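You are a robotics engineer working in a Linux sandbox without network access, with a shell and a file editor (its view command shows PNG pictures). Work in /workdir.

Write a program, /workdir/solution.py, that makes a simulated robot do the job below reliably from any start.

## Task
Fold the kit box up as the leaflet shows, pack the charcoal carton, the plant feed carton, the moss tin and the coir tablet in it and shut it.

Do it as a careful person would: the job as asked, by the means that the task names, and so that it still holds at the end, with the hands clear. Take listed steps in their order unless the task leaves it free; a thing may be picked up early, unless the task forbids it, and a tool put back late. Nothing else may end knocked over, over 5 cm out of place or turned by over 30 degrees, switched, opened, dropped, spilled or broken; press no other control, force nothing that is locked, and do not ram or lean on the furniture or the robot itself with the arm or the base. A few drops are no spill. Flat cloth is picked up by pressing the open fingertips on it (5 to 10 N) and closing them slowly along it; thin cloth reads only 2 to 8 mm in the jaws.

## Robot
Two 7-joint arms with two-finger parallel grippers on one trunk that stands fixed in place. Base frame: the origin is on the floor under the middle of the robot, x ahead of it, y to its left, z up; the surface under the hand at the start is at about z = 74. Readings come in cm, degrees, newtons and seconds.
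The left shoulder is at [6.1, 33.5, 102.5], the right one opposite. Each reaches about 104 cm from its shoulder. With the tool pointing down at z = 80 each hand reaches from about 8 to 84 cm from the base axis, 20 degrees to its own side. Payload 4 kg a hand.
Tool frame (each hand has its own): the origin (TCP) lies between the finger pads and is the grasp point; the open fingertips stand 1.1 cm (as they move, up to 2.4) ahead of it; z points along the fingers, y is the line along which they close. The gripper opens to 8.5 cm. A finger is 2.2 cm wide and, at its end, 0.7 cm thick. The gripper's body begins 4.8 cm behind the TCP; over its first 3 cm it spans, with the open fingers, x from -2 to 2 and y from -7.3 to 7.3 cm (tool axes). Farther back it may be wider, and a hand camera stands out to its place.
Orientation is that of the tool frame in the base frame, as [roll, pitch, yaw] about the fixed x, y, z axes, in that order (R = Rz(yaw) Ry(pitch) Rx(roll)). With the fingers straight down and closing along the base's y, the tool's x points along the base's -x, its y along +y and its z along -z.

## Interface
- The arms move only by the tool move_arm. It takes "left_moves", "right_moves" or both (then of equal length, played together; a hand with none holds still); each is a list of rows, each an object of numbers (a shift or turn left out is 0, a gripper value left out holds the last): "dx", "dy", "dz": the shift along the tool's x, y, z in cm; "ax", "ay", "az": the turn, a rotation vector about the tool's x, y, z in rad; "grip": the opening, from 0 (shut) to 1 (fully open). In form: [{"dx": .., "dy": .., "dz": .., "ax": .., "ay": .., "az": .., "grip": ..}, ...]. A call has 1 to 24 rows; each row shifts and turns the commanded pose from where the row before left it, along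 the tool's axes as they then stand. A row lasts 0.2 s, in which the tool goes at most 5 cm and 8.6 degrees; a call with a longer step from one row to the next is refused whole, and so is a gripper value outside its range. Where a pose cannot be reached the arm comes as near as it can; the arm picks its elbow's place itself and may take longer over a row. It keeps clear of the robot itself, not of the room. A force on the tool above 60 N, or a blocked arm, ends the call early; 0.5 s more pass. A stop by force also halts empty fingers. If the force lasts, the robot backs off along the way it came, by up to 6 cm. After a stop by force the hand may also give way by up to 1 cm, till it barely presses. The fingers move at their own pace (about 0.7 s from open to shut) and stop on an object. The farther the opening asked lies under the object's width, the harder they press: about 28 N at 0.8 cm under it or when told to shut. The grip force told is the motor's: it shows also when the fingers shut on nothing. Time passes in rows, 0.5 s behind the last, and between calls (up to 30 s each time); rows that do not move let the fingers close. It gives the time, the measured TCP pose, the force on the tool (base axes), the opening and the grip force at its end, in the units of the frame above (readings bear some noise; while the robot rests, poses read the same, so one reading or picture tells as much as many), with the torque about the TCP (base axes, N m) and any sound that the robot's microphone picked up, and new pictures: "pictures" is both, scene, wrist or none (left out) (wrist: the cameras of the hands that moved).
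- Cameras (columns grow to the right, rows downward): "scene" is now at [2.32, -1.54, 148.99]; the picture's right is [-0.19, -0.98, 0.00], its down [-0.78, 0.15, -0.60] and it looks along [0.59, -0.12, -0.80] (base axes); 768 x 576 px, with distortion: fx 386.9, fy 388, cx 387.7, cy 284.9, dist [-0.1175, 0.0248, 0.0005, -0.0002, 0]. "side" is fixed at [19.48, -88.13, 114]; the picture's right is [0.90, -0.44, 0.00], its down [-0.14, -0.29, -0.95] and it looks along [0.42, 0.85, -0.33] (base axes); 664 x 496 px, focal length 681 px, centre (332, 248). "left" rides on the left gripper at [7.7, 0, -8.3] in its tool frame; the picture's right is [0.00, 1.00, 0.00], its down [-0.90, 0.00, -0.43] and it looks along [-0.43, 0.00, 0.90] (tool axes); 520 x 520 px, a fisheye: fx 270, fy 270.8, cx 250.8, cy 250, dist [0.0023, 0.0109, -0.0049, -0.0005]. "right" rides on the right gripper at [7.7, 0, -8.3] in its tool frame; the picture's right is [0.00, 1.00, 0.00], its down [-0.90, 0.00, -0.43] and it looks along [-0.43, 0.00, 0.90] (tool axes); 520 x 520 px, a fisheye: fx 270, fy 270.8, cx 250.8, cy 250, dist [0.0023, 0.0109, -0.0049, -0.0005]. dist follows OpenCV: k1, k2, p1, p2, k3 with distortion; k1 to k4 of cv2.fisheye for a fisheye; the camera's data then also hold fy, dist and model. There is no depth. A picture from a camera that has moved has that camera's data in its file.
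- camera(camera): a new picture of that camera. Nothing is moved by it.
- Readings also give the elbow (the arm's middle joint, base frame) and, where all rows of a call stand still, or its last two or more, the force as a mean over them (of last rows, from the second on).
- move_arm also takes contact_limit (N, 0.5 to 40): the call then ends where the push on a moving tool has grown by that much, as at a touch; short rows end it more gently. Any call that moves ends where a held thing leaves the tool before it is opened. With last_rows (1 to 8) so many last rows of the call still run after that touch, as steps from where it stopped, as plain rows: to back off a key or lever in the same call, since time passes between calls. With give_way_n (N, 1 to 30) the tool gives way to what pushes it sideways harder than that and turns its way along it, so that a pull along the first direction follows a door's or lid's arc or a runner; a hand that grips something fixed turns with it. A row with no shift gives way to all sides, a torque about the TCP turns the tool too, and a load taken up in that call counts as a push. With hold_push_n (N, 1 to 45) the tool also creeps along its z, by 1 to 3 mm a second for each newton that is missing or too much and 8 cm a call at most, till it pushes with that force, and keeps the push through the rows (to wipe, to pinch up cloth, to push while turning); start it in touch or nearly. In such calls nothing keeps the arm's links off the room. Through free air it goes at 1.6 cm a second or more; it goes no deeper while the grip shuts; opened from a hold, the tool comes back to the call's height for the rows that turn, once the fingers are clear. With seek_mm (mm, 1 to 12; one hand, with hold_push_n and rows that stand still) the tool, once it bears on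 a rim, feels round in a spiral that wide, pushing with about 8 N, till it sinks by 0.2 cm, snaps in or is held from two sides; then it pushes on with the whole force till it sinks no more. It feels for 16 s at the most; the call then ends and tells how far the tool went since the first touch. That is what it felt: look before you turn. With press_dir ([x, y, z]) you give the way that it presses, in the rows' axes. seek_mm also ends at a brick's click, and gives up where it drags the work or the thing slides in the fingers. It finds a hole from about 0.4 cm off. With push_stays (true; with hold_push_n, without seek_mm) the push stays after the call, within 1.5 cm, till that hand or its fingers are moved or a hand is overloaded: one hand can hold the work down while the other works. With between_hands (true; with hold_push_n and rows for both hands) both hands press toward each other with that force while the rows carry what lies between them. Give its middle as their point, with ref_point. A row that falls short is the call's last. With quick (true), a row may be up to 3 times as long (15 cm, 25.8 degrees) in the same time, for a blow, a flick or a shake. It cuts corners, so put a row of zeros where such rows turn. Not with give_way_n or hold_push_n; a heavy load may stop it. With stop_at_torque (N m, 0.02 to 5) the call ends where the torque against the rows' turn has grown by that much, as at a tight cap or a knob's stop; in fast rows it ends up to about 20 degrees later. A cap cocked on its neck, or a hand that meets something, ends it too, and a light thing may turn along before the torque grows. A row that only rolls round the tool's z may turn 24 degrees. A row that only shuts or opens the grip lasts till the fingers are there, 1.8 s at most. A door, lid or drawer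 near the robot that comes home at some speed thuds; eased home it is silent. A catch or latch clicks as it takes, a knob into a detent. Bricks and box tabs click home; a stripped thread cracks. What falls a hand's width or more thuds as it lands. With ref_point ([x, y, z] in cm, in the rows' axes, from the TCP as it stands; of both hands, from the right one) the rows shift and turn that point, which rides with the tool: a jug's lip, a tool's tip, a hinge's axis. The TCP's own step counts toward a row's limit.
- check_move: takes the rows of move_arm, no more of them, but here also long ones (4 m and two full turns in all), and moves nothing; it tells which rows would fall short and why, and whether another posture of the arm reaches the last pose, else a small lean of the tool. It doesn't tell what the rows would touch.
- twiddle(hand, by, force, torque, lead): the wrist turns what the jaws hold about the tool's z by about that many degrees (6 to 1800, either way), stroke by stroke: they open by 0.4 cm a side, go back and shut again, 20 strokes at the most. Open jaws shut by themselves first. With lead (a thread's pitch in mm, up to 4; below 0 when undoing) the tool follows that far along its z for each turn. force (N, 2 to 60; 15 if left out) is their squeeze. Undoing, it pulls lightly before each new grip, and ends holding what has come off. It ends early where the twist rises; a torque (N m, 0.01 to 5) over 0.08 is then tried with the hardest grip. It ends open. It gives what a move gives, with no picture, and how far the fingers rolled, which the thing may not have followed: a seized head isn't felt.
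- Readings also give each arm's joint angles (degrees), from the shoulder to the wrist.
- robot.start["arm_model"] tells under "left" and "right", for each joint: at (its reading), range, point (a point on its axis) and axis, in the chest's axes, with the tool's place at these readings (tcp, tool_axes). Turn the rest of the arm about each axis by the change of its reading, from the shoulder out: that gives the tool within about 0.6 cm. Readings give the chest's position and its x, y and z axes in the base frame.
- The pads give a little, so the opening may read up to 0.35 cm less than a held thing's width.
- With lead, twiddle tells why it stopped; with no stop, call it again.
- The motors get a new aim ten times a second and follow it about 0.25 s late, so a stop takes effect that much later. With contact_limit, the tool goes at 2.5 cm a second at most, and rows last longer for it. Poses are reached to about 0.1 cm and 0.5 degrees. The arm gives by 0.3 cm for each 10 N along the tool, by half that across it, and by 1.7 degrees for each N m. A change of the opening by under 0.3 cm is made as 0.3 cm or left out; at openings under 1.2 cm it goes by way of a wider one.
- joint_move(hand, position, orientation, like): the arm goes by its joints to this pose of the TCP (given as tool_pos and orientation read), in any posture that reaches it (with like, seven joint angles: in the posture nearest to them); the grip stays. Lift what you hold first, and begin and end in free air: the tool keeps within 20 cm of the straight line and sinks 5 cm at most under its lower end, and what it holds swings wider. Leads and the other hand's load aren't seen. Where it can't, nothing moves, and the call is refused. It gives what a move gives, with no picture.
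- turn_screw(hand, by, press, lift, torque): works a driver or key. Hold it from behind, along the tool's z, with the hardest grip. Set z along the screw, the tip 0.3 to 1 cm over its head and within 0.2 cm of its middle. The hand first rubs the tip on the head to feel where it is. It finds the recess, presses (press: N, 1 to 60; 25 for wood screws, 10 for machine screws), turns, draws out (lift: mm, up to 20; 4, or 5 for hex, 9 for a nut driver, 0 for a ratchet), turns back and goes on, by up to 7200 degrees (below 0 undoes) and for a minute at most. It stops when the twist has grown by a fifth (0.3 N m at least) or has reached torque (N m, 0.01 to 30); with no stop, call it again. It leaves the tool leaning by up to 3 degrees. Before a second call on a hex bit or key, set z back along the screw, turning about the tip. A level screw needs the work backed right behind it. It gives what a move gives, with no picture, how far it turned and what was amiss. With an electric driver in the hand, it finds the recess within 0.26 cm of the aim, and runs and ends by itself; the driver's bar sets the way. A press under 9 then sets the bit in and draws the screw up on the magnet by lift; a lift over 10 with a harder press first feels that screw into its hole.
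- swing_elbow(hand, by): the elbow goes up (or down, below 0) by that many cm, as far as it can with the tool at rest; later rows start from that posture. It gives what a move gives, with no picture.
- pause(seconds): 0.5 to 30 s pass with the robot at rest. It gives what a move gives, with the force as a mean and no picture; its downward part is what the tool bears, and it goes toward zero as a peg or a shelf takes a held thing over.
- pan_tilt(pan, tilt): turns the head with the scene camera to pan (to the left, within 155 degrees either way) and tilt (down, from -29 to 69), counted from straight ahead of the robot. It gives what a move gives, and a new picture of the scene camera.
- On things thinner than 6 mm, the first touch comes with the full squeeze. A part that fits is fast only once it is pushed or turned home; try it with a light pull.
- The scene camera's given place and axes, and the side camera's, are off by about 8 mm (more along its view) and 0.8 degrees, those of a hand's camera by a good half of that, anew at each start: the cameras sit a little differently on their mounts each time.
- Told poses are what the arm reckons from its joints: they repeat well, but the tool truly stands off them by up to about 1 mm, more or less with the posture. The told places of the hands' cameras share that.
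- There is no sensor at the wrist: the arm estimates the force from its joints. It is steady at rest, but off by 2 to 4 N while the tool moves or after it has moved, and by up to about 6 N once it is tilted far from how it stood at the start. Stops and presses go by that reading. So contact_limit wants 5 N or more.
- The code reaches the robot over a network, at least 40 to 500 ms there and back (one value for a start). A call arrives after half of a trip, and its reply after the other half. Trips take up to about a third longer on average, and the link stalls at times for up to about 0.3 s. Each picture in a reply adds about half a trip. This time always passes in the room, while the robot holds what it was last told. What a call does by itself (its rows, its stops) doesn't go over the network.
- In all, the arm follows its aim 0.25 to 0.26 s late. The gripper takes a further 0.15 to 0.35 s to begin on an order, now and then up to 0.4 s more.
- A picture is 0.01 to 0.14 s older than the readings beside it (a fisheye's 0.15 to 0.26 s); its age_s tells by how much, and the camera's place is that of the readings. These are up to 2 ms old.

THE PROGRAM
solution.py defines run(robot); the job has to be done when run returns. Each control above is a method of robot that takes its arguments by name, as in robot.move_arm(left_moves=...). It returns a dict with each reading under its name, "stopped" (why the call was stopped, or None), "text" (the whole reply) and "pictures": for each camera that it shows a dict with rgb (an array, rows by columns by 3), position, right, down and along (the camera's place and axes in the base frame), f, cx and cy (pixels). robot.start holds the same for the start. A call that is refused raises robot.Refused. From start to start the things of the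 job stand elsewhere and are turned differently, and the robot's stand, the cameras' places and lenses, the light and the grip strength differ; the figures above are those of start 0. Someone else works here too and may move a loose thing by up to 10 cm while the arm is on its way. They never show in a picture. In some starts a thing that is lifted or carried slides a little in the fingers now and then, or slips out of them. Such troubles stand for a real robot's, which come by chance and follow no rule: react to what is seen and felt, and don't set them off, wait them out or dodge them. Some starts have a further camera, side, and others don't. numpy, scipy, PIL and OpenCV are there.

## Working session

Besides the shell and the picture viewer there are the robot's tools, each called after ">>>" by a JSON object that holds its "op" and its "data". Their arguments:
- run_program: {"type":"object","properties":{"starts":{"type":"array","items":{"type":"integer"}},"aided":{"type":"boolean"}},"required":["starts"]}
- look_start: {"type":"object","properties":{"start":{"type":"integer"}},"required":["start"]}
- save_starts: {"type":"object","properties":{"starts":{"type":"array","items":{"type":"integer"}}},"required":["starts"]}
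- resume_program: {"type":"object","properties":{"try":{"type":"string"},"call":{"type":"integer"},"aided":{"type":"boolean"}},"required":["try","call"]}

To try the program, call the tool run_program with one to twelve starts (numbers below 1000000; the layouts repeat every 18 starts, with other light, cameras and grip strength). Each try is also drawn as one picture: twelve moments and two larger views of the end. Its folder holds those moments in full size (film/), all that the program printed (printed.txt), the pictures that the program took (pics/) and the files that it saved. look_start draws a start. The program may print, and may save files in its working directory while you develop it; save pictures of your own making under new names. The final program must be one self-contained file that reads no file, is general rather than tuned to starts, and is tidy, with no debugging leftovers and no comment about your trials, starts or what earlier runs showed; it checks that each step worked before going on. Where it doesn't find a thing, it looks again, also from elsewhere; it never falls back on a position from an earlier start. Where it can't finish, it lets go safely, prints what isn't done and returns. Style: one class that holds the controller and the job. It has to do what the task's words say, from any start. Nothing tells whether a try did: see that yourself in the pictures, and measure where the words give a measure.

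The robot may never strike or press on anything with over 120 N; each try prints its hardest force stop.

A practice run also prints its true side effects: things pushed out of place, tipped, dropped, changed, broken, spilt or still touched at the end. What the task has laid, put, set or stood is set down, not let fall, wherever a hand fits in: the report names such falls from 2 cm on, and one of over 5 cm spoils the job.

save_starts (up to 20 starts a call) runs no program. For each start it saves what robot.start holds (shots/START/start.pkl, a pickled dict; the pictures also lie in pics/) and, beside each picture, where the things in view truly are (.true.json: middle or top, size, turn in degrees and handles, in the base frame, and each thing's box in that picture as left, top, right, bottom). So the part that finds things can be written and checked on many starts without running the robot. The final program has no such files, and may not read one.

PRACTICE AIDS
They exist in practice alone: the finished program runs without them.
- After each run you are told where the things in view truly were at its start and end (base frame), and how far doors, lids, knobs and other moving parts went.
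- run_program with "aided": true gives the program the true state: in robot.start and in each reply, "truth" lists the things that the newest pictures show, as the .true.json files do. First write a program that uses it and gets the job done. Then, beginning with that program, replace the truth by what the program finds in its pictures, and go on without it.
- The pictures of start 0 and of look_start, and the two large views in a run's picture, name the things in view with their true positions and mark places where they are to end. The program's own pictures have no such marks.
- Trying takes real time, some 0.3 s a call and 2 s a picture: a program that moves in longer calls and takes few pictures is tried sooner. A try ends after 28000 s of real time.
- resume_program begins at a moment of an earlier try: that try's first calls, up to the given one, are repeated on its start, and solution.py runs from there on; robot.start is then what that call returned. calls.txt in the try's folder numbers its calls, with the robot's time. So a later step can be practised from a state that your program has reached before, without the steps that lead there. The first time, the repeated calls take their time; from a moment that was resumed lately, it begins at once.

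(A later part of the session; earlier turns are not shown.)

```bash
cd /workdir && cat src/e_place.py src/f_fold.py
```

```text
    # ---------------------------------------------------------------- making room

    @staticmethod
    def spread_out(places, points):
        """Points of the box frame in the base frame, for each of the box's places (x, y, yaw)."""
        turn = np.exp(1j * np.radians(places[:, 2:]))
        spots = places[:, :1] + 1j * places[:, 1:2] + turn * (points[:, 0] + 1j * points[:, 1])
        return np.stack([spots.real, spots.imag], -1)

    def shortfall(self, places, needs):
        """By how many cm each place of the box misses the reach, the table or the room that are needed."""
        short = [self.edge + needs['table'] - places[:, 0]]
        for hand, wrist in needs['wrists']:
            way = self.spread_out(places, np.array([wrist]))[:, 0] - SHOULDER[hand][:2]
            short.append(np.hypot(np.hypot(*way.T), self.table + wrist[2] - SHOULDER[hand][2]) - REACH)
        for u0, u1, v0, v1 in needs['clear']:
            border = rim([(u0, v0), (u1, v0), (u1, v1), (u0, v1)], 2.0)[0]
            short.append(-self.room_at(self.spread_out(places, border)).min(axis=1))
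        return np.max(short, axis=0)

    @staticmethod
    def clearance(places, needs, spots):
        """How far each spot lies outside the room needed, for each place of the box."""
        offset = (spots[:, 0] + 1j * spots[:, 1] - places[:, :1] - 1j * places[:, 1:2]) \
            * np.exp(-1j * np.radians(places[:, 2:]))
        return np.min([np.hypot(offset.real - offset.real.clip(u0, u1), offset.imag - offset.imag.clip(v0, v1))
                       for u0, u1, v0, v1 in needs['clear']], axis=0)

    def loose(self):
        """The things seen on the table."""
        return [name for name, thing in self.things.items()
                if thing and abs(self.to_box(np.array([thing['x'], thing['y'], 0]))[:2]).max() > 8]

    def in_the_way(self, places, needs):
        """For each place of the box, which of the loose things lie in the room needed there."""
        spots = np.array([(self.things[name]['x'], self.things[name]['y']) for name in self.loose()])
        return self.clearance(places, needs, spots.reshape(-1, 2)) < 3.0

    def here(self):
        return np.array([self.box['x'], self.box['y'], self.box['yaw']])

    def plan(self, needs, later):
        """The best place for the box, or the one it has if that will do, and the things in its way."""
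        grid = np.meshgrid(np.arange(self.edge + 8, self.edge + 30, 0.5), np.arange(-5, 40, 0.5), [0.0])
        places = np.vstack([self.here(), np.stack(grid, -1).reshape(-1, 3)])
        margin = np.where(np.arange(len(places)) > 0, 1.2, 0.0)
        blocking = self.in_the_way(places, needs)
        for part in (0.33, 0.66):
            blocking |= self.in_the_way(places[0] + part * (places - places[0]), needs)
        cost = 5 * np.maximum(0, self.shortfall(places, needs) + margin) + 2 * blocking.sum(axis=1)
        cost += 0.04 * np.linalg.norm((places - places[0])[:, :2], axis=1) + margin
        for need in later:
            cost += np.clip(3 * (self.shortfall(places, need) + margin), 0, 1.5)
            cost += 0.7 * self.in_the_way(places, need).sum(axis=1)
        cost[0] += max(0, abs(self.box['yaw']) - 6)
        best = cost.argmin()
        return places[best], [name for name, blocks in zip(self.loose(), blocking[best]) if blocks]

    def make_room(self, needs, *later):
        """Slides the box, and sets things aside, till it lies as a part of the job needs."""
        for _ in range(8):
            goal, blocking = self.plan(needs, later)
            if blocking:
                self.withdraw()
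                self.set_aside(blocking[0], np.linspace(self.here(), goal, 4), (needs, *later))
            elif (goal != self.here()).any():
                self.withdraw()
                self.slide(goal)
            else:
                return
            self.look()
        raise RuntimeError('there is no room to work on the box')

    def poses_along(self, goal, poses):
        """The ways of hands that keep their poses on the box, as poses gives them, while it goes to goal."""
        start, ways = self.here(), []
        for place in np.linspace(start, goal, 16):
            self.box.update(zip(('x', 'y', 'yaw'), place))
            ways.append(poses())
        self.box.update(zip(('x', 'y', 'yaw'), start))
        return {hand: [way[hand] for way in ways] for hand in ways[0]}

    def slide(self, goal):
        """Slides the box: by its near side once that is up, else with a fingertip on each of two ears."""
        if self.box['near side'] > 60:
            def pinch(z, width):
                return self.at(np.array([-8.14, 0, z]), frame(V), width)

            self.fly('left', [pinch(16, 4), pinch(7, 4)], 4)
            self.guarded('left', [pinch(2.5, 4)])
            self.pinch('left', 0.15, 1.0)
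            self.move(self.poses_along(goal, lambda: {'left': pinch(2.5 - 0.3, 0.3)}), pace=1.0)
            self.jaws('left', 3)
        else:
            def tips(su, z):
                return {'left': self.touching(np.array([10.8 * su, 11, z]), rot(U, -15) @ frame(U)),
                        'right': self.touching(np.array([-10.8 * su, -11, z]), rot(U, 25) @ frame(U))}

            def strain(su):
                return max(max(self.stretch(hand, *pose) - REACH, self.edge + 2 - pose[0][0])
                           for hand, way in self.poses_along(goal, lambda: tips(su, 0)).items() for pose in way)

            step = goal - self.here()
            goal = self.here() + step * min(1, 12 / np.hypot(*step[:2]))
            su = min((-1, 1), key=strain)
            self.move({hand: [pose] for hand, pose in tips(su, 5).items()}, pace=4.5)
            for hand in HANDS:
                self.settle(hand)
            self.move({hand: [tips(su, z)[hand] for z in (1, -0.4)] for hand in HANDS})
            self.move(self.poses_along(goal + 0.15 * (goal - self.here()), lambda: tips(su, -0.4)))
        self.box.update(zip(('x', 'y', 'yaw'), goal))

    # ---------------------------------------------------------------- holding and bending card

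    def pin(self, hand, v, lean=30):
        """Holds the floor down at v with shut fingers that lean away from the other hand."""
        axes = rot(U, lean if hand == 'right' else -lean) @ frame(U)
        self.withdraw()
        self.fly(hand, [self.touching(np.array([0, v, z]), axes) for z in (13, 7)], 0)
        self.guarded(hand, [self.touching(np.array([0, v, 0.5]), axes)])
        self.lean_on(hand, 34)
        self.holder = hand
        self.look()
        if np.linalg.norm(self.tip(hand) - [0, v, 0.4]) > 1.5:
            raise RuntimeError('the box is not under the finger')

    def pinch(self, hand, least, most):
        """Shuts the fingers on card of a thickness between least and most."""
        if not least < self.jaws(hand, 0) < most:
            raise RuntimeError(f'the {hand} hand missed the card')

    def expect(self, name, angle, least):
        """Looks whether a crease stays folded, at about angle and no less than least."""
        self.box[name] = angle
        self.look(name)
        if self.box[name] < least:
            raise RuntimeError(f'the {name} did not stay folded')

    def beside(self, crease, out, camera, r, z, lean=5.0, width=5.0, finger=1):
        """The pose with a finger's inner face r out from a crease and z up; the hand leans outward.

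        finger is 1 for the outer finger and -1 for the one nearer the box.
        """
        axes = rot(np.cross(UP, out), lean) @ frame(camera)
        return self.at(np.array([*crease, 0]) + r * out + z * UP, axes, width, finger * out)

    def bend(self, pose, out, radius, start, top):
        """Pushes a panel from start over to top with the left hand, holds it till it takes the crease,
        and lets it back. pose(r, z) puts the pushing face r out from the crease and z up."""
        def arc(angle):
            return polar(radius, angle) + polar(BOARD / 2, angle - 90) + [0, BOARD / 2]

        self.go('left', [pose(*arc(angle)) for angle in np.linspace(start, top, 11)])
        onward, extra = polar(1, top + 90), 0.0
        for _ in range(5):
            short = -extra - onward @ [self.lag('left') @ out, self.lag('left')[2]]
            if short < 0.1:
                break
            extra += min(0.8, 1.5 * short)
            self.go('left', [pose(*(arc(top) + extra * onward))] * 2)
        self.wait(6)
        self.go('left', [pose(*arc(angle)) for angle in np.linspace(top, start - 10, 10)])

    # ---------------------------------------------------------------- the tray

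    def fold_side(self, name, su):
        """Lifts a side by its edge till a finger gets behind it, and creases it well past upright."""
        def pose(r, z):
            return self.beside((8.14 * su, 4), su * U, V, r, z)

        if self.holder != 'right':
            self.make_room(FOR_SIDES, FOR_FRONT)
            self.pin('right', -4)
        edge = 5.16
        self.fly('left', [pose(edge + 1, 9), pose(edge + 1, 1)], 5)
        if self.box[name] < 15:
            self.go('left', [pose(edge + 0.7, -0.25)] * 2)
            bite = 0.8
            for _ in range(3):
                self.go('left', [pose(edge - bite, -0.25)] * 3, pace=0.6)
                push = su * self.force('left')[0]
                if push > 13:
                    break
                bite += min(0.6, (15 - push) / 13)
            self.go('left', [pose(*(polar(1, angle) * [edge - bite, edge - 0.7 * bite] - [0, 0.25]))
                             for angle in np.linspace(4, 38, 10)])
            z = self.tip('left')[2] - 0.2
            self.go('left', [pose(edge - 0.3, z), pose(edge + 1.3, z), pose(edge + 1.3, 0.3)])
        self.guarded('left', [pose(r - 0.4, max(0.3, z - 0.97)) for r, z in polar(edge, np.arange(12, 61, 7.5)).T]
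                     + [pose(1, edge - 1.55), pose(0, edge - 1.35)], limit=25)
        self.bend(pose, su * U, 3.7, 60, 152)
        self.box.update({name: 91, name[:-4] + 'front ear': -32, name[:-4] + 'back ear': -32})
        self.expect(name, 91, 82)

    def fold_ear(self, name, su, sv):
        """Takes an ear loosely between the fingers and turns it round its crease into the tray."""
        hand, other = ('right', 'left') if sv < 0 else ('left', 'right')
        if self.holder != other:
            self.make_room(FOR_FRONT)
            self.pin(other, *((2, 30) if sv < 0 else (-3, 25)))

        def fork(angle, z=3.0, width=0.6):
            way = rot(UP, su * sv * angle) @ (sv * V)
            return self.at(np.array([8.2 * su, 8.31 * sv, z]) + 4.3 * way, frame(-su * way), width)

        start = max(-12, self.box[name])
        self.fly(hand, [fork(start, 14, 5), fork(start, 6, 5)], 5)
        self.guarded(hand, [fork(start, 3, 5)])
        self.go(hand, [fork(max(0, start))] * 4, 0.6)
        self.go(hand, [fork(angle) for angle in np.linspace(max(0, start), 147, 21)])
        self.wait(6)
        self.go(hand, [fork(angle) for angle in np.linspace(147, 85, 10)])
        self.go(hand, [fork(85, 3, 2)] * 3 + [fork(85, 7.5, 2)], 2)
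        self.box[name.split()[0] + ' side'] = 85
        self.expect(name, 84, 40)

    def hold_for_front(self):
        if self.holder != 'left':
            self.make_room(FOR_FRONT)
            self.pin('left', -0.5)

    def front(self, r, z, lean, width=5.0, finger=1):
        return self.beside((-1, -8.65), -V, U, r, z, lean, width, finger)

    def raise_front(self):
        """Lifts the front wall by the inner wall's side edge, then gets under it and pushes it up."""
        def edge(u, angle=0.0, z=-0.15):
            axes = rot(-U, 0.35 * angle) @ rot(-V, 5 + angle / 8) @ frame(-V)
            return self.at(np.array([u, -8.65, z]) + 9.4 * along(180 - angle), axes, 5, -U)

        self.hold_for_front()
        if self.box['front wall'] < 12:
            self.fly('right', [edge(-8.8, z=9), edge(-8.8, z=1)], 5)
            self.go('right', [edge(-8.5)] * 2)
            for angles in ([0] * 9, np.linspace(2, 21, 10), np.linspace(23, 40, 9)):
                self.press('right', [edge(-8.5, angle) for angle in angles], 10, self.axes() @ U)
            self.go('right', [edge(-8.5, 40)] * 6 + [edge(-8.5, 28), edge(-8.5, 20), edge(-11.5, 20)])
            self.settle('right')
            self.go('right', [self.shifted('right', 6 * UP)])
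        self.fly('right', [self.front(12.3, 10, 35), self.front(12.3, 3, 35)], 5)
        self.guarded('right', [self.front(12.3, 0.6, 35), self.front(10.2, 0.6, 35)])
        self.go('right', [self.front(*polar(max(9, 10.2 - angle / 25), angle) + [0, 0.14], 35)
                          for angle in range(10, 100, 10)])
        self.wait(2)
        self.go('right', [self.front(*polar(9, angle) + [0, 0.14], 35) for angle in (80, 65, 50)]
                + [self.front(13.8, 5, 45)])
        self.expect('front wall', 45, 30)

    def roll_inner_wall(self):
        """Rolls the inner wall over the ears between the fingers and presses its tabs into their slots."""
        def inner_wall(bend, radius):
            return [0, 5.26] + polar(0.68, 90 + bend / 2) + polar(radius, 90 + bend) + polar(BOARD / 2, bend)

        def upright(v, z, width):
            return self.at(np.array([-1, v, z]), frame(U), width)

        self.hold_for_front()
        self.clicks = 0
        self.fly('right', [self.front(15, 12, 45, 5.5, -1), self.front(11, 6, 45, 5.5, -1)], 5.5)
        self.go('right', [self.front(*polar(8.4, angle) + [0, 0.14], 45, 5.5, -1) for angle in range(46, 91, 11)]
                + [self.front(*inner_wall(bend, 2.6 + 0.7 * bend / 90), 45, 5.5, -1) for bend in range(0, 91, 10)])
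        foot = np.array([0.2, 1.96])
        for bend in range(105, 166, 15):
            span = inner_wall(bend, 3.3) - foot
            width = np.linalg.norm(span)
            self.go('right', [self.front(*foot, np.degrees(np.arctan2(span[1], -span[0])), width)], width)
        self.go('right', [upright(-7.5, 2.3, 3)] * 3, 3)
        self.go('right', [upright(-7.5, 0.6, 3)] * 2, pace=1.0)
        for width in (2.2, 1.6, 1.0):
            self.go('right', [upright(width / 2 - 8.8, 0.5, width)] * 5, width)
        self.pinch('right', 0.6, 1.3)
        self.jaws('right', 3)
        self.fly('right', [upright(-8.3, 8, 3)])
        self.go('right', [upright(-8.2, 7, 0)] * 4 + [upright(-8.2, 5.7, 0)] * 2, 0)
        for force in (5, 10, 16, 24):
            self.press('right', [self.aim['right']] * 6, force, -UP)
            self.settle('right')
        self.fly('right', [self.shifted('right', 6 * UP)])
        self.box.update({name: 90 for name in CREASES if 'side' in name or 'front' in name},
                        **{'wall top': 92, 'inner wall': 88})
        self.expect('front wall', 90, 80)
        if self.clicks < 2:
            raise RuntimeError('the tabs did not click')
```

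```bash
cd /workdir && cat src/g_lid.py src/h_things.py src/i_job.py
```

```text
    # ---------------------------------------------------------------- the lid

    @staticmethod
    def on_lid(wall, slope, distance):
        """The point of the lid's middle line that far from the back wall, at angles from the table."""
        return np.array([0, 8.65, BOARD / 2]) + WALL * along(wall) + distance * along(slope)

    def tilted(self, pose, angle):
        """A pose as it is once the tray is tipped forward on its front edge."""
        turn, pivot = rot(self.axes() @ U, angle), self.to_base(-8.78 * V)
        return pivot + turn @ (pose[0] - pivot), turn @ pose[1]

    def on_wall(self, z, width=0.9):
        return self.at(np.array([0, -8.31, z]), frame(U), width)

    def hold_by_wall(self):
        """Holds the tray by its front wall in the right hand."""
        if self.holder != 'right':
            self.make_room(FOR_LID)
            self.withdraw()
            self.fly('right', [self.on_wall(14, 3.5), self.on_wall(6.5, 3.5)], 3.5)
            self.guarded('right', [self.on_wall(1.3, 3.5)])
            self.go('right', [self.on_wall(1.3)] * 2, 0)
            self.pinch('right', 0.6, 1.3)
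            self.holder = 'right'
            self.look()

    def on_wing(self, su, wall, slope, angle, width=0.2, distance=11.7):
        """The pose that has a wing between the fingers, which come from beyond the lid's end."""
        way = su * np.cos(np.radians(angle)) * U + np.sin(np.radians(angle)) * along(slope + 90)
        return self.at(self.on_lid(wall, slope, distance) + 7.68 * su * U + 2.9 * way,
                       frame(way, -along(slope)), width)

    def raise_back(self):
        """Tips the tray to get the fingers round the lid's wing, and creases the back wall upright by it."""
        def lid(wall, tilt=0.0, *grip):
            return self.tilted(self.on_wing(-1, wall, wall, 0, *grip), tilt)

        self.hold_by_wall()
        wall = self.box['back wall']
        tilt = max(0, 22 - wall)
        self.fly('left', [lid(wall, tilt, 5, 22)], 5)
        self.go('right', [self.tilted(self.on_wall(1.3), angle) for angle in np.linspace(0, tilt, 7)])
        self.guarded('left', [lid(wall, tilt, 5)])
        self.go('left', [lid(wall, tilt)] * 2, 0)
        self.pinch('left', 0.15, 0.6)
        angles = np.linspace(tilt, 0, 9)
        self.move({'left': [lid(wall + tilt - angle, angle) for angle in angles],
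                   'right': [self.tilted(self.on_wall(1.3), angle) for angle in angles[:-1]] + [self.on_wall(0.9)]})
        self.go('left', [lid(angle) for angle in np.linspace(wall + tilt, 91, 15)])
        self.wait(3)
        self.go('left', [lid(angle) for angle in np.linspace(91, 33, 11)])
        self.jaws('left', 3)
        self.fly('left', [lid(33, 0, 3, 23)])
        self.expect('back wall', 33, 22)

    def fold_wing(self, name, su):
        """Pinches a wing and turns it up past square."""
        self.hold_by_wall()
        wall, slope = self.box['back wall'], self.box['back wall'] + self.box['lid']
        start = self.box[name]
        self.fly('left', [self.on_wing(su, wall, slope, start, 5, distance) for distance in (24, 17)], 5)
        self.guarded('left', [self.on_wing(su, wall, slope, start, 5)])
        self.go('left', [self.on_wing(su, wall, slope, start)] * 2, 0)
        self.pinch('left', 0.15, 0.6)
        self.go('left', [self.on_wing(su, wall, slope, angle) for angle in np.linspace(start, 100, 14)])
        self.wait(3)
        self.go('left', [self.on_wing(su, wall, slope, angle) for angle in np.linspace(100, 57, 8)])
        self.jaws('left', 2.5)
        self.fly('left', [self.on_wing(su, wall, slope, 57, 2.5, 24)])
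        self.expect(name, 56, 40)

    def crease_wings(self):
        """With the lid held flat on the table, lays the wings over till they stay square."""
        def flat(angle):
            return self.touching(np.array([0, 8.65, 0.3]) + 9.6 * along(angle), rot(U, 33) @ frame(U))

        def pose(r, z):
            return self.beside((7.68 * su, 25), su * U, V, r + 0.7, z, 0, 0)

        if self.holder:
            self.jaws(self.holder, 3)
        self.look()
        self.withdraw()
        self.fly('left', [self.over('left', self.to_base(38 * V), self.box['yaw'] + 90)])
        self.fly('right', [flat(80), flat(55)], 0)
        self.go('right', [flat(angle) for angle in (42, 34, 26, 18, 10, 1)], pace=1.5)
        self.lean_on('right', 30)
        for name, su in (('near wing', -1), ('far wing', 1)):
            if self.box[name] < 86:
                self.fly('left', [pose(4.6, 10), pose(4.6, 6)], 0)
                self.guarded('left', [pose(4.6, 2.6)])
                self.go('left', [pose(2, 3)])
                self.bend(pose, su * U, 3.4, 80, 158)
                self.go('left', [pose(2, 10)])
                self.box[name] = 93
        self.fly('left', [self.over('left', self.to_base(42 * V), self.box['yaw'])])
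        self.go('right', [flat(angle) for angle in (1, 8, 16, 24, 32, 40, 50, 80)], pace=1.5)
        self.settle('right')
        self.look('back wall', 'near wing', 'far wing')
        if min(self.box['near wing'], self.box['far wing']) < 86:
            raise RuntimeError('a wing did not stay square')

    def fold_flap(self):
        """Pinches the flap and turns it past square; it is left open enough to press on the inner wall."""
        def flap(angle, sink=0.0, width=0.2, distance=1.6):
            way = along(slope - 10 * sink + angle)
            return self.at(self.on_lid(wall - 5 * sink, slope - 10 * sink, LID) + distance * way,
                           frame(U, -way), width)

        self.look('back wall')
        wall, slope = self.box['back wall'], self.box['back wall'] + self.box['lid']
        start = self.box['flap']
        self.fly('right', [self.over('right', self.to_base(-25 * V), 0)])
        self.fly('left', [flap(start, 0, 5, distance) for distance in (10, 5.5)], 5)
        self.guarded('left', [flap(start, 0, 5)])
        self.go('left', [flap(start)] * 2, 0)
        self.pinch('left', 0.15, 0.6)
        self.go('left', [flap(start + (122 - start) * part, part) for part in np.linspace(0, 1, 17)])
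        self.wait(4)
        self.go('left', [flap(71 + 51 * part, part) for part in np.linspace(1, 0, 8)])
        self.jaws('left', 2.5)
        self.fly('left', [flap(71, 0, 2.5, 9)])
        self.expect('flap', 70, 55)

    def shut(self):
        """The left hand brings the lid over from behind while the right holds the tray, then tucks the flap in."""
        def behind(r, z, lean, width, finger):
            return self.beside((0, 8.65), V, U, r, z, lean, width, finger)

        def under_lid(wall, radius):
            r, z = polar(radius, wall) + polar(BOARD / 2 + 0.7 * np.cos(np.radians(wall - 20)), wall - 90)
            return behind(r, z + BOARD / 2, 70, 3.6, -1)

        def cup(slope, distance, back=0.05):
            span = (self.on_lid(90, slope, distance) + BOARD / 2 * along(slope - 90))[1:] - [8.65 + back, 3.7]
            self.opening['left'] = np.linalg.norm(span)
            return behind(back, 3.7, np.degrees(np.arctan2(span[1], -span[0])), self.opening['left'], 1)

        def on_top(v, z, lean):
            return self.touching(np.array([0, v, z]), rot(U, lean) @ frame(U))

        def tuck(v, z):
            return self.at(np.array([0, v, z]), rot(U, 60) @ frame(U))

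        self.make_room(FOR_LID)
        self.look('back wall')
        wall = self.box['back wall']
        self.fly('right', [on_top(-7.8, 14, 55), on_top(-7.8, 7, 55)], 0)
        self.guarded('right', [on_top(-7.8, 5.6, 55)])
        self.lean_on('right', 15)
        self.holder = 'right'
        self.fly('left', [behind(28, 24, 50, 3.6, -1), under_lid(wall - 6, 26)], 3.6)
        self.go('left', [under_lid(*point) for point in ((wall - 6, 22), (wall - 5, 19), (40, 18), (48, 16), (55, 13.5),
                                                         (62, 11), (70, 8.5), (78, 7.5), (86, 7.3), (93, 7.3))])
        for point in ((118, 2.6), (128, 4.5), (138, 6), (148, 7), (160, 7.3, 0.3)):
            self.go('left', [cup(*point)])
        self.holder = None
        self.go('right', [on_top(-8.2, 6.1, 55), tuck(-10.35, 6.4), tuck(-12.85, 6.9)], pace=0.8)
        self.settle('right')
        self.go('right', [tuck(-12.35, 9.4), tuck(-9.65, 9.5), tuck(-8.35, 9), tuck(-7.35, 8.6), tuck(-6.25, 8.3)],
                pace=0.8)
        self.move({'left': [cup(169, 7.3, 0.2)], 'right': [tuck(-7.05, 6.3)]}, pace=0.6)
        self.move({'left': [cup(175, 7.3, 0.1)], 'right': [tuck(-7.35, 6.3)]}, pace=0.6)
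        self.fly('right', [tuck(-10.35, 6.9), on_top(-9, 11, 45), on_top(-5, 9, 30)])
        self.guarded('right', [on_top(-5, 5.25, 30)], limit=14)
        self.wait(5)
        self.go('left', [behind(1.5, 5.5, 30, 8.3, 1), behind(8, 14, 30, 8.3, 1)])
        self.go('right', [on_top(-5, z, 30) for z in (5.4, 6, 6.5, 7)])
        self.box.update({'back wall': 89, 'lid': 91, 'flap': 88, 'near back ear': 90, 'far back ear': 90})
        self.wait(3)
        self.expect('lid', 91, 85)

    # ---------------------------------------------------------------- the things

    def holding(self, thing, grip):
        """The right hand's pose on a thing. A grip is (turn from the thing's length, lean, width)."""
        turn, lean, width = grip
        axes = rot(UP, thing['yaw'] + turn) @ rot(V, -lean) @ frame(U)
        tip = np.array([thing['x'], thing['y'], self.table + thing['foot'] + 0.7])
        return tip + axes[:, 2] * [0.9, 0.9, 0] + 0.5 * np.sin(np.radians(lean)) * UP \
            - axes[:, 2] * tip_ahead(width), axes

    def awkward(self, name, thing, grip, play):
        """By how many cm a grip on a thing lacks reach, or room for fingers that stand play off it."""
        place, axes = self.holding(thing, grip)
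        roll = self.lean_and_roll(axes, ROLL_MIDDLE['right'])[2]
        middle = np.array([thing['x'], thing['y'], 0])
        fingers = np.array([middle + axes @ [x, side * (grip[2] / 2 + play + 0.9), 0]
                            for side in (-1, 1) for x in (-1.1, 0, 1.1)])
        walls = abs(abs(np.array([self.to_box(finger)[:2] for finger in fingers])).max(axis=1) - 8.2) - 1.2
        gaps = [self.gap_to(other, fingers).min() for other in THINGS if other != name and self.things[other]]
        return max(self.stretch('right', place, axes) - (REACH - 1), -min(walls.min(), *gaps, 9),
                   (abs(roll - self.bearing('right', place, axes)) - 130) / 10)

    def grips(self, name):
        """The grips on a thing, the easiest first."""
        thing = self.things[name]
        grips = [(turn, lean, thing['size'][1 if turn % 180 == 0 else 0])
                 for turn in range(0, 360, 15 if name in ROUND else 90) for lean in (0, 12, 25, 45)]

        def effort(grip):
            roll = (thing['yaw'] + grip[0] - self.box['yaw'] - 60 + 180) % 360 - 180
            return 20 * max(0, self.awkward(name, thing, grip, 0.8) + 0.3) + grip[1] / 15 + abs(roll) / 150 \
                + 5 * (grip[1] > 25 or grip[2] > thing['size'][1])
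        return sorted(grips, key=effort)

    def pick(self, name):
        """Takes a thing in the right hand, looking again from just above it; gives the grip."""
        self.find(name)
        for _ in range(4):
            thing, grip = self.things[name], self.grips(name)[0]
            place, axes = self.holding(thing, grip)
            opening = min(8.5, grip[2] + 1.6)
            self.fly('right', [(place - 12 * axes[:, 2], axes), (place - 6 * axes[:, 2], axes)], opening)
            seen = self.find_thing(self.photograph(['right']), name, self.top & (self.distance_to(name, MAP) < 3))
            if seen:
                break
            self.withdraw(['right'])
            self.find(name)
        else:
            raise RuntimeError(f'the {name} does not lie still')
        thing.update(x=seen['x'], y=seen['y'])
        place, axes = self.holding(thing, grip)
        self.go('right', [(place - 3 * axes[:, 2], axes)])
        self.guarded('right', [(place, axes)])
        self.jaws('right', grip[2] - 0.7)
        self.carried = name
        self.still_held(grip)
        return grip

    def still_held(self, grip):
        if self.width('right') < grip[2] - 0.5:
            name, self.carried = self.carried, None
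            raise RuntimeError(f'the {name} is not in the hand')

    def put(self, goal, grip):
        """Carries what the right hand holds to goal, low but over the tray's walls, and sets it down."""
        start = self.things[self.carried]
        turn = (self.lean_and_roll(self.holding(goal, grip)[1], ROLL_MIDDLE['right'])[2] - self.roll['right'])
        way = []
        for part in np.linspace(0, 1, 13):
            thing = {key: start[key] + part * (goal[key] - start[key]) for key in ('x', 'y')}
            off_box = abs(self.to_box(np.array([thing['x'], thing['y'], 0]))[:2]).max()
            thing.update(yaw=start['yaw'] + part * turn, foot=np.interp(off_box, (15, 20), (6.6, 3.0)))
            way.append(self.holding(thing, grip))
        for poses in (way[:1], way[1:]):
            self.go('right', poses, pace=2.5)
            self.still_held(grip)
        self.settle('right')
        self.go('right', [self.holding({**goal, 'foot': goal['foot'] + 2.5}, grip)])
        self.go('right', [self.holding({**goal, 'foot': goal['foot'] - 0.1}, grip)], pace=0.5, contact_limit=7)
        self.still_held(grip)
        self.jaws('right', min(8.5, grip[2] + 0.9))
        self.things[self.carried], self.carried = goal, None
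        self.fly('right', [self.shifted('right', -9 * self.aim['right'][1][:, 2])])

    def set_aside(self, name, places, needs):
        """Puts a thing down within easy reach, clear of the room needed at these places of the box."""
        grip = self.pick(name)
        thing = self.things[name]
        spots = MAP[::2, ::2][self.top[::2, ::2]]
        slack = [self.room_at(spots) - 4, spots[:, 0] - self.edge - 5,
                 REACH - 8 - np.linalg.norm(spots[:, :2] - SHOULDER['right'][:2], axis=1)]
        slack += [self.clearance(places, need, spots).min(axis=0) - 5 for need in needs]
        slack += [self.distance_to(other, spots) - 9 for other in self.loose() if other != name]
        x, y, _ = spots[np.argmax(np.minimum(np.min(slack, axis=0), 0) - 0.02 * self.distance_to(name, spots))]
        roll = 0 if grip[2] > thing['size'][1] else 60
        self.put({**thing, 'x': x, 'y': y, 'yaw': roll - grip[0], 'foot': 0.0}, grip)
        self.withdraw(['right'])

    def slot(self, name, grip):
        """The free place on the box's floor nearest to the one meant for a thing."""
        def lying(u, v):
            x, y, _ = self.to_base(np.array([u, v, 0]))
            return {**self.things[name], 'x': x, 'y': y, 'yaw': self.box['yaw'] + 90 - grip[0], 'foot': BOARD}

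        def cost(spot):
            outline = self.thing_slabs(name, lying(*spot))[0][0]
            gaps = [self.gap_to(other, outline).min() for other in THINGS if other != name and self.things[other]]
            short = max(self.awkward(name, lying(*spot), grip, 0.45), 0.5 - min(*gaps, 9),
                        abs(spot[1]) + self.things[name]['size'][0] / 2 - 6.6)
            return 10 * max(0, short) + np.linalg.norm(np.subtract(spot, SLOTS[name]))
        return lying(*min([SLOTS[name]] + [(u, v) for u in np.arange(-4, 4.1) for v in np.arange(-4, 4.1)], key=cost))

    def is_packed(self, name):
        """Whether a thing lies on the floor, clear of where the wings and the flap come down."""
        outline = self.thing_slabs(name, self.things[name])[0][0]
        return abs(np.array([self.to_box(point)[:2] for point in outline])).max() < 7.2

    def pack(self, name):
        """Puts a thing into the box; one that lies too far for a good grip is fetched nearer first."""
        self.look()
        self.fly('left', [self.over('left', self.to_base(40 * V), self.box['yaw'], 26)])
        self.find(name)
        if self.is_packed(name):
            return
        turn, lean, width = self.grips(name)[0]
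        if lean > 25 or width > self.things[name]['size'][1]:
            self.set_aside(name, self.here()[None], [FOR_LID])
        grip = self.pick(name)
        self.put(self.slot(name, grip), grip)
        self.withdraw(['right'])
        self.find(name)
        if not self.is_packed(name):
            raise RuntimeError(f'the {name} does not lie in the box')

    # ---------------------------------------------------------------- the job

    def let_go(self):
        """Sets down what is carried, frees both hands and lifts them clear."""
        if self.carried:
            self.go('right', [self.shifted('right', (self.table + 2 - self.aim['right'][0][2]) * UP)],
                    pace=0.5, contact_limit=7)
        self.carried = self.holder = None
        for hand in HANDS:
            self.settle(hand)
            if self.tip(hand)[2] < 18:
                self.jaws(hand, min(8.5, self.width(hand) + 1.5))
                self.fly(hand, [self.shifted(hand, -7 * self.aim[hand][1][:, 2])])
        self.withdraw()

    def attempt(self, label, step, unsure):
        """Runs a step till it has worked; before another go it looks at the creases it may have changed."""
        for i in range(4):
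            try:
                if i:
                    self.let_go()
                    if unsure is not None:
                        self.look(*unsure)
                step()
                return True
            except (RuntimeError, self.robot.Refused) as error:
                print(f'{label}: {error}')
        return False

    def steps_of_job(self):
        """The steps in the leaflet's order: (what for, how, the creases it changes)."""
        sides = (('near', -1), ('far', 1))
        steps = [('find the box', self.survey, None)]
        steps += [(f'fold the {side} side', partial(self.fold_side, f'{side} side', su), [f'{side} side'])
                  for side, su in sides]
        steps += [(f'fold the {side} {end} ear', partial(self.fold_ear, f'{side} {end} ear', su, sv),
                   [f'{side} {end} ear']) for end, sv in (('front', -1), ('back', 1)) for side, su in sides]
        steps += [('raise the front wall', self.raise_front, ['front wall']),
                  ('roll the inner wall', self.roll_inner_wall, ['front wall', 'wall top', 'inner wall']),
                  ('raise the back wall', self.raise_back, ['back wall'])]
        steps += [(f'fold the {side} wing', partial(self.fold_wing, f'{side} wing', su),
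                   ['back wall', f'{side} wing']) for side, su in sides]
        steps += [('crease the wings', self.crease_wings, ['back wall', 'near wing', 'far wing']),
                  ('fold the flap', self.fold_flap, ['back wall', 'flap'])]
        steps += [(f'pack the {name}', partial(self.pack, name), []) for name in THINGS]
        return steps + [('shut the box', self.shut, ['back wall', 'lid', 'flap'])]

    def run(self):
        steps = self.steps_of_job()
        while steps and self.attempt(*steps[0]):
            steps.pop(0)
        if steps:
            print('Not done:', '; '.join(step[0] for step in steps))
            self.attempt('let go', self.let_go, None)
        else:
            print('The box is folded, packed and shut.')


def run(robot):
    KitPacker(robot).run()
```

```bash
cd /workdir && cat src/dev.py lg
```

```text
# ======================= DEV ONLY =======================
import pickle, sys, time as _time, traceback
LOG = open('log.txt', 'w')
def say(*a): print(*a, file=LOG, flush=True)
TRUE = {'kit box left side': 'near side', 'kit box right side': 'far side', 'kit box front wall': 'front wall', 'kit box back wall': 'back wall',
        'kit box left back ear': 'near back ear', 'kit box left front ear': 'near front ear', 'kit box right back ear': 'far back ear',
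        'kit box right front ear': 'far front ear', 'kit box wall top': 'wall top', 'kit box inner wall': 'inner wall', 'kit box lid': 'lid',
        'kit box left lid wing': 'near wing', 'kit box right lid wing': 'far wing', 'kit box lid flap': 'flap'}
def short(n): return ''.join(w[0] for w in n.split()).upper() if ' ' in n else n.upper()
def truth_of(r):
    t = {}
    for e in r.get('truth') or []:
        if e['name'] in TRUE: t[TRUE[e['name']]] = e['now']
        elif e['name'] == 'kit box': t.update(x=e['centre'][0], y=e['centre'][1], yaw=e['yaw'], tilt=e['tilt'])
        elif 'centre' in e: t[e['name']] = (*e['centre'], e.get('yaw'), e.get('tilt'))
    return t
class Spy:
    def __init__(s, robot):
        s.robot = robot; s.start = robot.start; s.Refused = robot.Refused; s.n = 0; s.job = None; s.keys = robot.start['text']
        s.save(robot.start)
    def save(s, r):
        d = {k: v for k, v in r.items() if k != 'pictures'}
        d['pictures'] = {n: {**p, 'rgb': cv2.imencode('.png', np.ascontiguousarray(p['rgb']))[1]} for n, p in r['pictures'].items() if n != 'side'}
        if s.job: d['job'] = {k: v for k, v in vars(s.job).items() if k in KEEP}
        pickle.dump(d, open(f'look_{s.n:04d}.pkl', 'wb'))
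    def __getattr__(s, name):
        def call(**kw):
            r = getattr(s.robot, name)(**kw); s.n += 1; j = s.job
            if r.get('pictures'): s.save(r)
            f = sys._getframe(1); chain = []
            while f and len(chain) < 2:
                if f.f_code.co_name not in ('move', 'go', 'fly', 'press', 'wrapped', '<lambda>', 'attempt', 'guarded', 'jaws', 'photograph', 'pinch', 'wait'): chain.append(f'{f.f_code.co_name}:{f.f_lineno}')
                f = f.f_back
            t = f"#{s.n} {r['time']:.0f}s {'<'.join(chain)}"
            if j is not None and name != 'check_move':
                old = j.reply; j.reply = r
                for h in HANDS:
                    if h + '_moves' in kw:
                        e = np.linalg.norm(j.measured(h)[0] - j.aim[h][0])
                        t += f" {h[0].upper()}{np.round(j.tip(h), 2).tolist()} w{j.width(h):.1f} e{e:.2f} j6={r[h + '_joint angles'][5]:.0f}"
                    t += f" F{h[0]}{np.round(j.force(h)).astype(int).tolist()}"
                j.reply = old
            if r['stopped']: t += ' STOP ' + str(r['stopped'])[:300] + str([r[h + '_joint angles'] for h in HANDS])
            for l in r['text'].split('\n'):
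                k = l.split(':')[0]
                if k not in s.keys and 'joints allow' not in k and 'mean force' not in k and 'still pressing' not in k and l != r['stopped']: t += ' | ' + l[:250]
            say(t.replace(', ', ','))
            tr = truth_of(r)
            if tr: say('      true', fmt(tr))
            return r
        return call
KEEP = ('mount', 'white', 'table', 'box', 'things', 'edge', 'opening', 'holder', 'carried')
def fmt(b):
    return (f"({b['x']:.2f},{b['y']:.2f},{b['yaw']:.1f})" if 'x' in b else '') + (f" tilt{b['tilt']}" if b.get('tilt') else '') + ' ' + ' '.join(f"{short(n)}={b[n]:.0f}" for n in sorted(CREASES) if n in b and abs(b[n]) > 1.5)
class DevPacker(KitPacker):
    def attempt(self, label, step, unsure):
        say('=====', label, f"call {self.robot.n} t={self.reply['time']:.0f}")
        pickle.dump({k: v for k, v in vars(self).items() if k not in ('robot', 'reply')}, open(f'state_{self.robot.n:04d}.pkl', 'wb'))
        def wrapped():
            try: step()
            except Exception as e:
                say('!!!!!', label, repr(e), traceback.format_exc().split('\n')[-7:-1] if not isinstance(e, RuntimeError) else ''); raise
        return super().attempt(label, wrapped, unsure)
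    def locate(self, views, unsure):
        t0 = _time.process_time(); q = super().locate(views, unsure); t = truth_of(self.reply)
        e = [round(self.box[k] - t[k], 1) for k in ('x', 'y', 'yaw')] if 'x' in t else ''
        say(f'      SEEN {q:.2f}', fmt(self.box), 'err', str(e).replace('np.float64', ''), {short(n): round(self.box[n] - t[n]) for n in unsure if n in t}, f'{_time.process_time() - t0:.1f}s')
        return q
    def find_thing(self, views, name, area):
        f = super().find_thing(views, name, area); t = truth_of(self.reply).get(name)
        say('      THING', name, f and f"({f['x']:.1f},{f['y']:.1f},{f['yaw']:.0f}) sure {f['sure']:.2f}", 'true', t)
        return f
    def plan(self, needs, later):
        g, b = super().plan(needs, later)
        say('      PLAN', np.round(self.here(), 1), '->', np.round(g, 1), b, 'short', np.round(self.shortfall(np.array([self.here(), g]), needs), 1), 'edge', self.edge)
        return g, b
def start_job(robot):
    spy = Spy(robot); j = DevPacker(spy); spy.job = j
    return j
def run(robot):
    start_job(robot).run()
#!/bin/bash
# lg RUN_START 'section' [lines]
f=$(ls -d /workdir/runs/$1* | head -1)/log.txt
sed -n "/===== $2/,\$p" $f | sed -E 's/<run:[0-9]+//; s/ \| stops so far.*//; s/; the commanded pose is now the measured one//; s/\(the readings are from after the stop\)//; s/^(#[0-9]+ [0-9]+s) ([a-z_]+):([0-9]+)(<[a-z_]+:[0-9]+)?/\1 \2/' | cut -c1-${4:-200} | head -${3:-40}
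```

```bash
cd /workdir && cat x0.py; ls runs | tail -8; ls runs/030_start35 | head -30; ./lg 030_start63 'roll the' 45 220
```

```text
029_start26
029_start29
029_start33
029_start34
030_start18
030_start28
030_start35
030_start63
calls.txt
film
film.png
log.txt
look_0000.pkl
look_0002.pkl
look_0004.pkl
look_0010.pkl
look_0016.pkl
look_0028.pkl
look_0034.pkl
look_0048.pkl
look_0063.pkl
look_0070.pkl
look_0079.pkl
look_0088.pkl
look_0097.pkl
look_0103.pkl
look_0112.pkl
look_0121.pkl
look_0128.pkl
look_0143.pkl
look_0167.pkl
look_0176.pkl
look_0183.pkl
look_0198.pkl
look_0210.pkl
look_0221.pkl
look_0224.pkl
look_0249.pkl
===== roll the inner wall call 118 t=300
#119 303s roll_inner_wall Fl[4,0,35] R[-0.98,-21.67,4.05] w5.6 e0.07 j6=17 Fr[-1,2,0]
      true (47.50,15.50,0.0) FBE=83 FFE=84 FS=82 FW=44 NBE=84 NFE=83 NS=82
#120 307s roll_inner_wall Fl[3,0,35] R[-0.93,-6.85,4.42] w5.8 e0.44 j6=8 Fr[-2,-2,9]
      true (47.50,15.50,0.0) FBE=83 FFE=106 FS=82 FW=92 IW=17 NBE=84 NFE=107 NS=82 WT=56
#121 308s roll_inner_wall Fl[4,0,35] R[-0.92,-6.73,4.24] w5.4 e0.72 j6=13 Fr[-3,-1,12]
      true (47.50,15.50,0.0) FBE=83 FFE=104 FS=82 FW=92 IW=42 NBE=84 NFE=106 NS=82 WT=46
#122 310s roll_inner_wall Fl[4,0,35] R[-0.9,-6.69,4.38] w4.8 e1.32 j6=20 Fr[-6,-1,20]
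      true (47.50,15.50,0.0) FBE=83 FFE=103 FS=82 FW=92 IW=55 NBE=84 NFE=105 NS=83 WT=40
#123 311s roll_inner_wall Fl[4,0,35] R[-0.89,-6.78,4.35] w4.4 e1.67 j6=27 Fr[-6,-2,26]
      true (47.50,15.50,0.0) FBE=83 FFE=100 FS=83 FW=92 IW=73 NBE=84 NFE=102 NS=83 WT=30
#124 312s roll_inner_wall Fl[3,0,35] R[-0.98,-7.42,2.39] w2.9 e0.15 j6=35 Fr[-2,2,2] STOP stopped in row 1 (right hand): the held thing left the tool[[-16.2,48.5,-24.3,113.1,-34.1,23.6,31.5],[27.6,48.5,-18.6,89.1,4.1,34.
      true (47.50,15.50,0.0) FBE=83 FFE=89 FS=86 FW=88 IW=93 NBE=84 NFE=89 NS=86 WT=52
#125 313s roll_inner_wall Fl[3,0,35] R[-0.99,-7.44,2.37] w2.8 e0.12 j6=34 Fr[0,3,1]
      true (47.50,15.50,0.0) FBE=83 FFE=89 FS=86 FW=88 IW=94 NBE=84 NFE=89 NS=86 WT=52
#126 315s roll_inner_wall Fl[3,0,35] R[-1.03,-7.76,2.24] w2.1 e0.22 j6=43 Fr[-1,4,0] STOP stopped in row 1 (right hand): the held thing left the tool[[-16.2,48.5,-24.3,113.1,-34.1,23.6,31.5],[34.3,49.2,-13.2,84.0,6.6,42.
      true (47.50,15.50,0.0) FBE=83 FFE=90 FS=87 FW=89 IW=107 NBE=84 NFE=90 NS=87 WT=52
#127 316s roll_inner_wall Fl[3,0,35] R[-1.03,-7.79,2.22] w2.0 e0.18 j6=43 Fr[-3,4,2]
      true (47.50,15.50,0.0) FBE=83 FFE=90 FS=87 FW=89 IW=108 NBE=84 NFE=90 NS=87 WT=52
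#128 317s roll_inner_wall Fl[3,1,35] R[-1.04,-7.44,2.36] w3.0 e0.08 j6=52 Fr[0,2,3]
      true (47.50,15.50,0.0) FBE=83 FFE=89 FS=87 FW=88 IW=100 NBE=84 NFE=89 NS=87 WT=47
#129 318s roll_inner_wall Fl[3,0,35] R[-1.0,-7.42,0.58] w3.0 e0.07 j6=50 Fr[-1,3,1]
      true (47.50,15.50,0.0) FBE=83 FFE=90 FS=87 FW=89 IW=107 NBE=84 NFE=90 NS=87 WT=48
#130 320s roll_inner_wall Fl[3,1,35] R[-0.99,-7.68,0.48] w2.2 e0.03 j6=50 Fr[-3,1,0]
      true (47.50,15.50,0.0) FBE=83 FFE=90 FS=87 FW=90 IW=116 NBE=84 NFE=90 NS=87 WT=46
#131 323s roll_inner_wall Fl[3,0,35] R[-1.04,-7.91,0.48] w1.8 e0.08 j6=50 Fr[-1,3,0] STOP stopped in row 5 (right hand): the held thing left the tool[[-16.2,48.5,-24.3,113.1,-34.1,23.7,31.5],[39.9,53.0,-9.0,77.4,8.9,50.3
      true (47.50,15.50,0.0) FBE=83 FFE=90 FS=88 FW=90 IW=122 NBE=84 NFE=90 NS=88 WT=46
#132 324s roll_inner_wall Fl[3,1,35] R[-1.04,-7.94,0.47] w1.7 e0.07 j6=50 Fr[-3,3,0]
      true (47.50,15.50,0.0) FBE=83 FFE=90 FS=88 FW=90 IW=122 NBE=84 NFE=90 NS=88 WT=47
#133 326s roll_inner_wall Fl[3,0,35] R[-0.98,-8.22,0.48] w1.1 e0.09 j6=51 Fr[-2,1,0]
      true (47.50,15.50,0.0) FBE=83 FFE=90 FS=88 FW=90 IW=119 NBE=84 NFE=90 NS=88 WT=58
#134 328s roll_inner_wall Fl[3,0,35] R[-0.99,-8.31,0.49] w0.9 e0.01 j6=50 Fr[0,0,0]
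      true (47.40,15.50,0.0) FBE=83 FFE=90 FS=88 FW=90 IW=120 NBE=84 NFE=90 NS=88 WT=59
#135 330s roll_inner_wall Fl[3,1,35] R[-1.04,-8.29,0.62] w3.1 e0.06 j6=50 Fr[-2,3,0]
      true (47.40,15.50,0.0) FBE=83 FFE=90 FS=88 FW=90 IW=115 NBE=84 NFE=90 NS=88 WT=50
#136 331s roll_inner_wall Fl[3,1,35] R[-1.03,-8.18,7.97] w3.0 e0.12 j6=59 Fr[-2,1,1]
      true (47.40,15.50,0.0) FBE=83 FFE=84 FS=86 FW=52 IW=71 NBE=84 NFE=86 NS=88 WT=31
#137 333s roll_inner_wall Fl[3,0,35] R[-1.08,-8.24,5.79] w0.0 e0.12 j6=56 Fr[-1,1,2]
      true (47.40,15.50,0.0) FBE=83 FFE=84 FS=87 FW=50 IW=83 NBE=84 NFE=85 NS=88 WT=35
#138 335s roll_inner_wall Fl[3,0,35] R[-1.03,-8.19,5.67] w0.0 e0.05 j6=56 Fr[-2,1,4]
      true (47.40,15.50,0.0) FBE=83 FFE=85 FS=88 FW=50 IW=84 NBE=84 NFE=85 NS=88 WT=35
#139 337s roll_inner_wall Fl[3,0,35] R[-1.03,-8.03,5.4] w0.0 e0.31 j6=56 Fr[-3,1,9]
      true (47.40,15.50,0.0) FBE=83 FFE=87 FS=90 FW=52 IW=87 NBE=84 NFE=87 NS=90 WT=35
#140 339s roll_inner_wall Fl[3,1,36] R[-1.02,-7.98,5.37] w0.0 e0.06 j6=56 Fr[-4,0,15]
      true (47.40,15.50,1.0) FBE=83 FFE=88 FS=90 FW=52 IW=87 NBE=84 NFE=88 NS=90 WT=35
```

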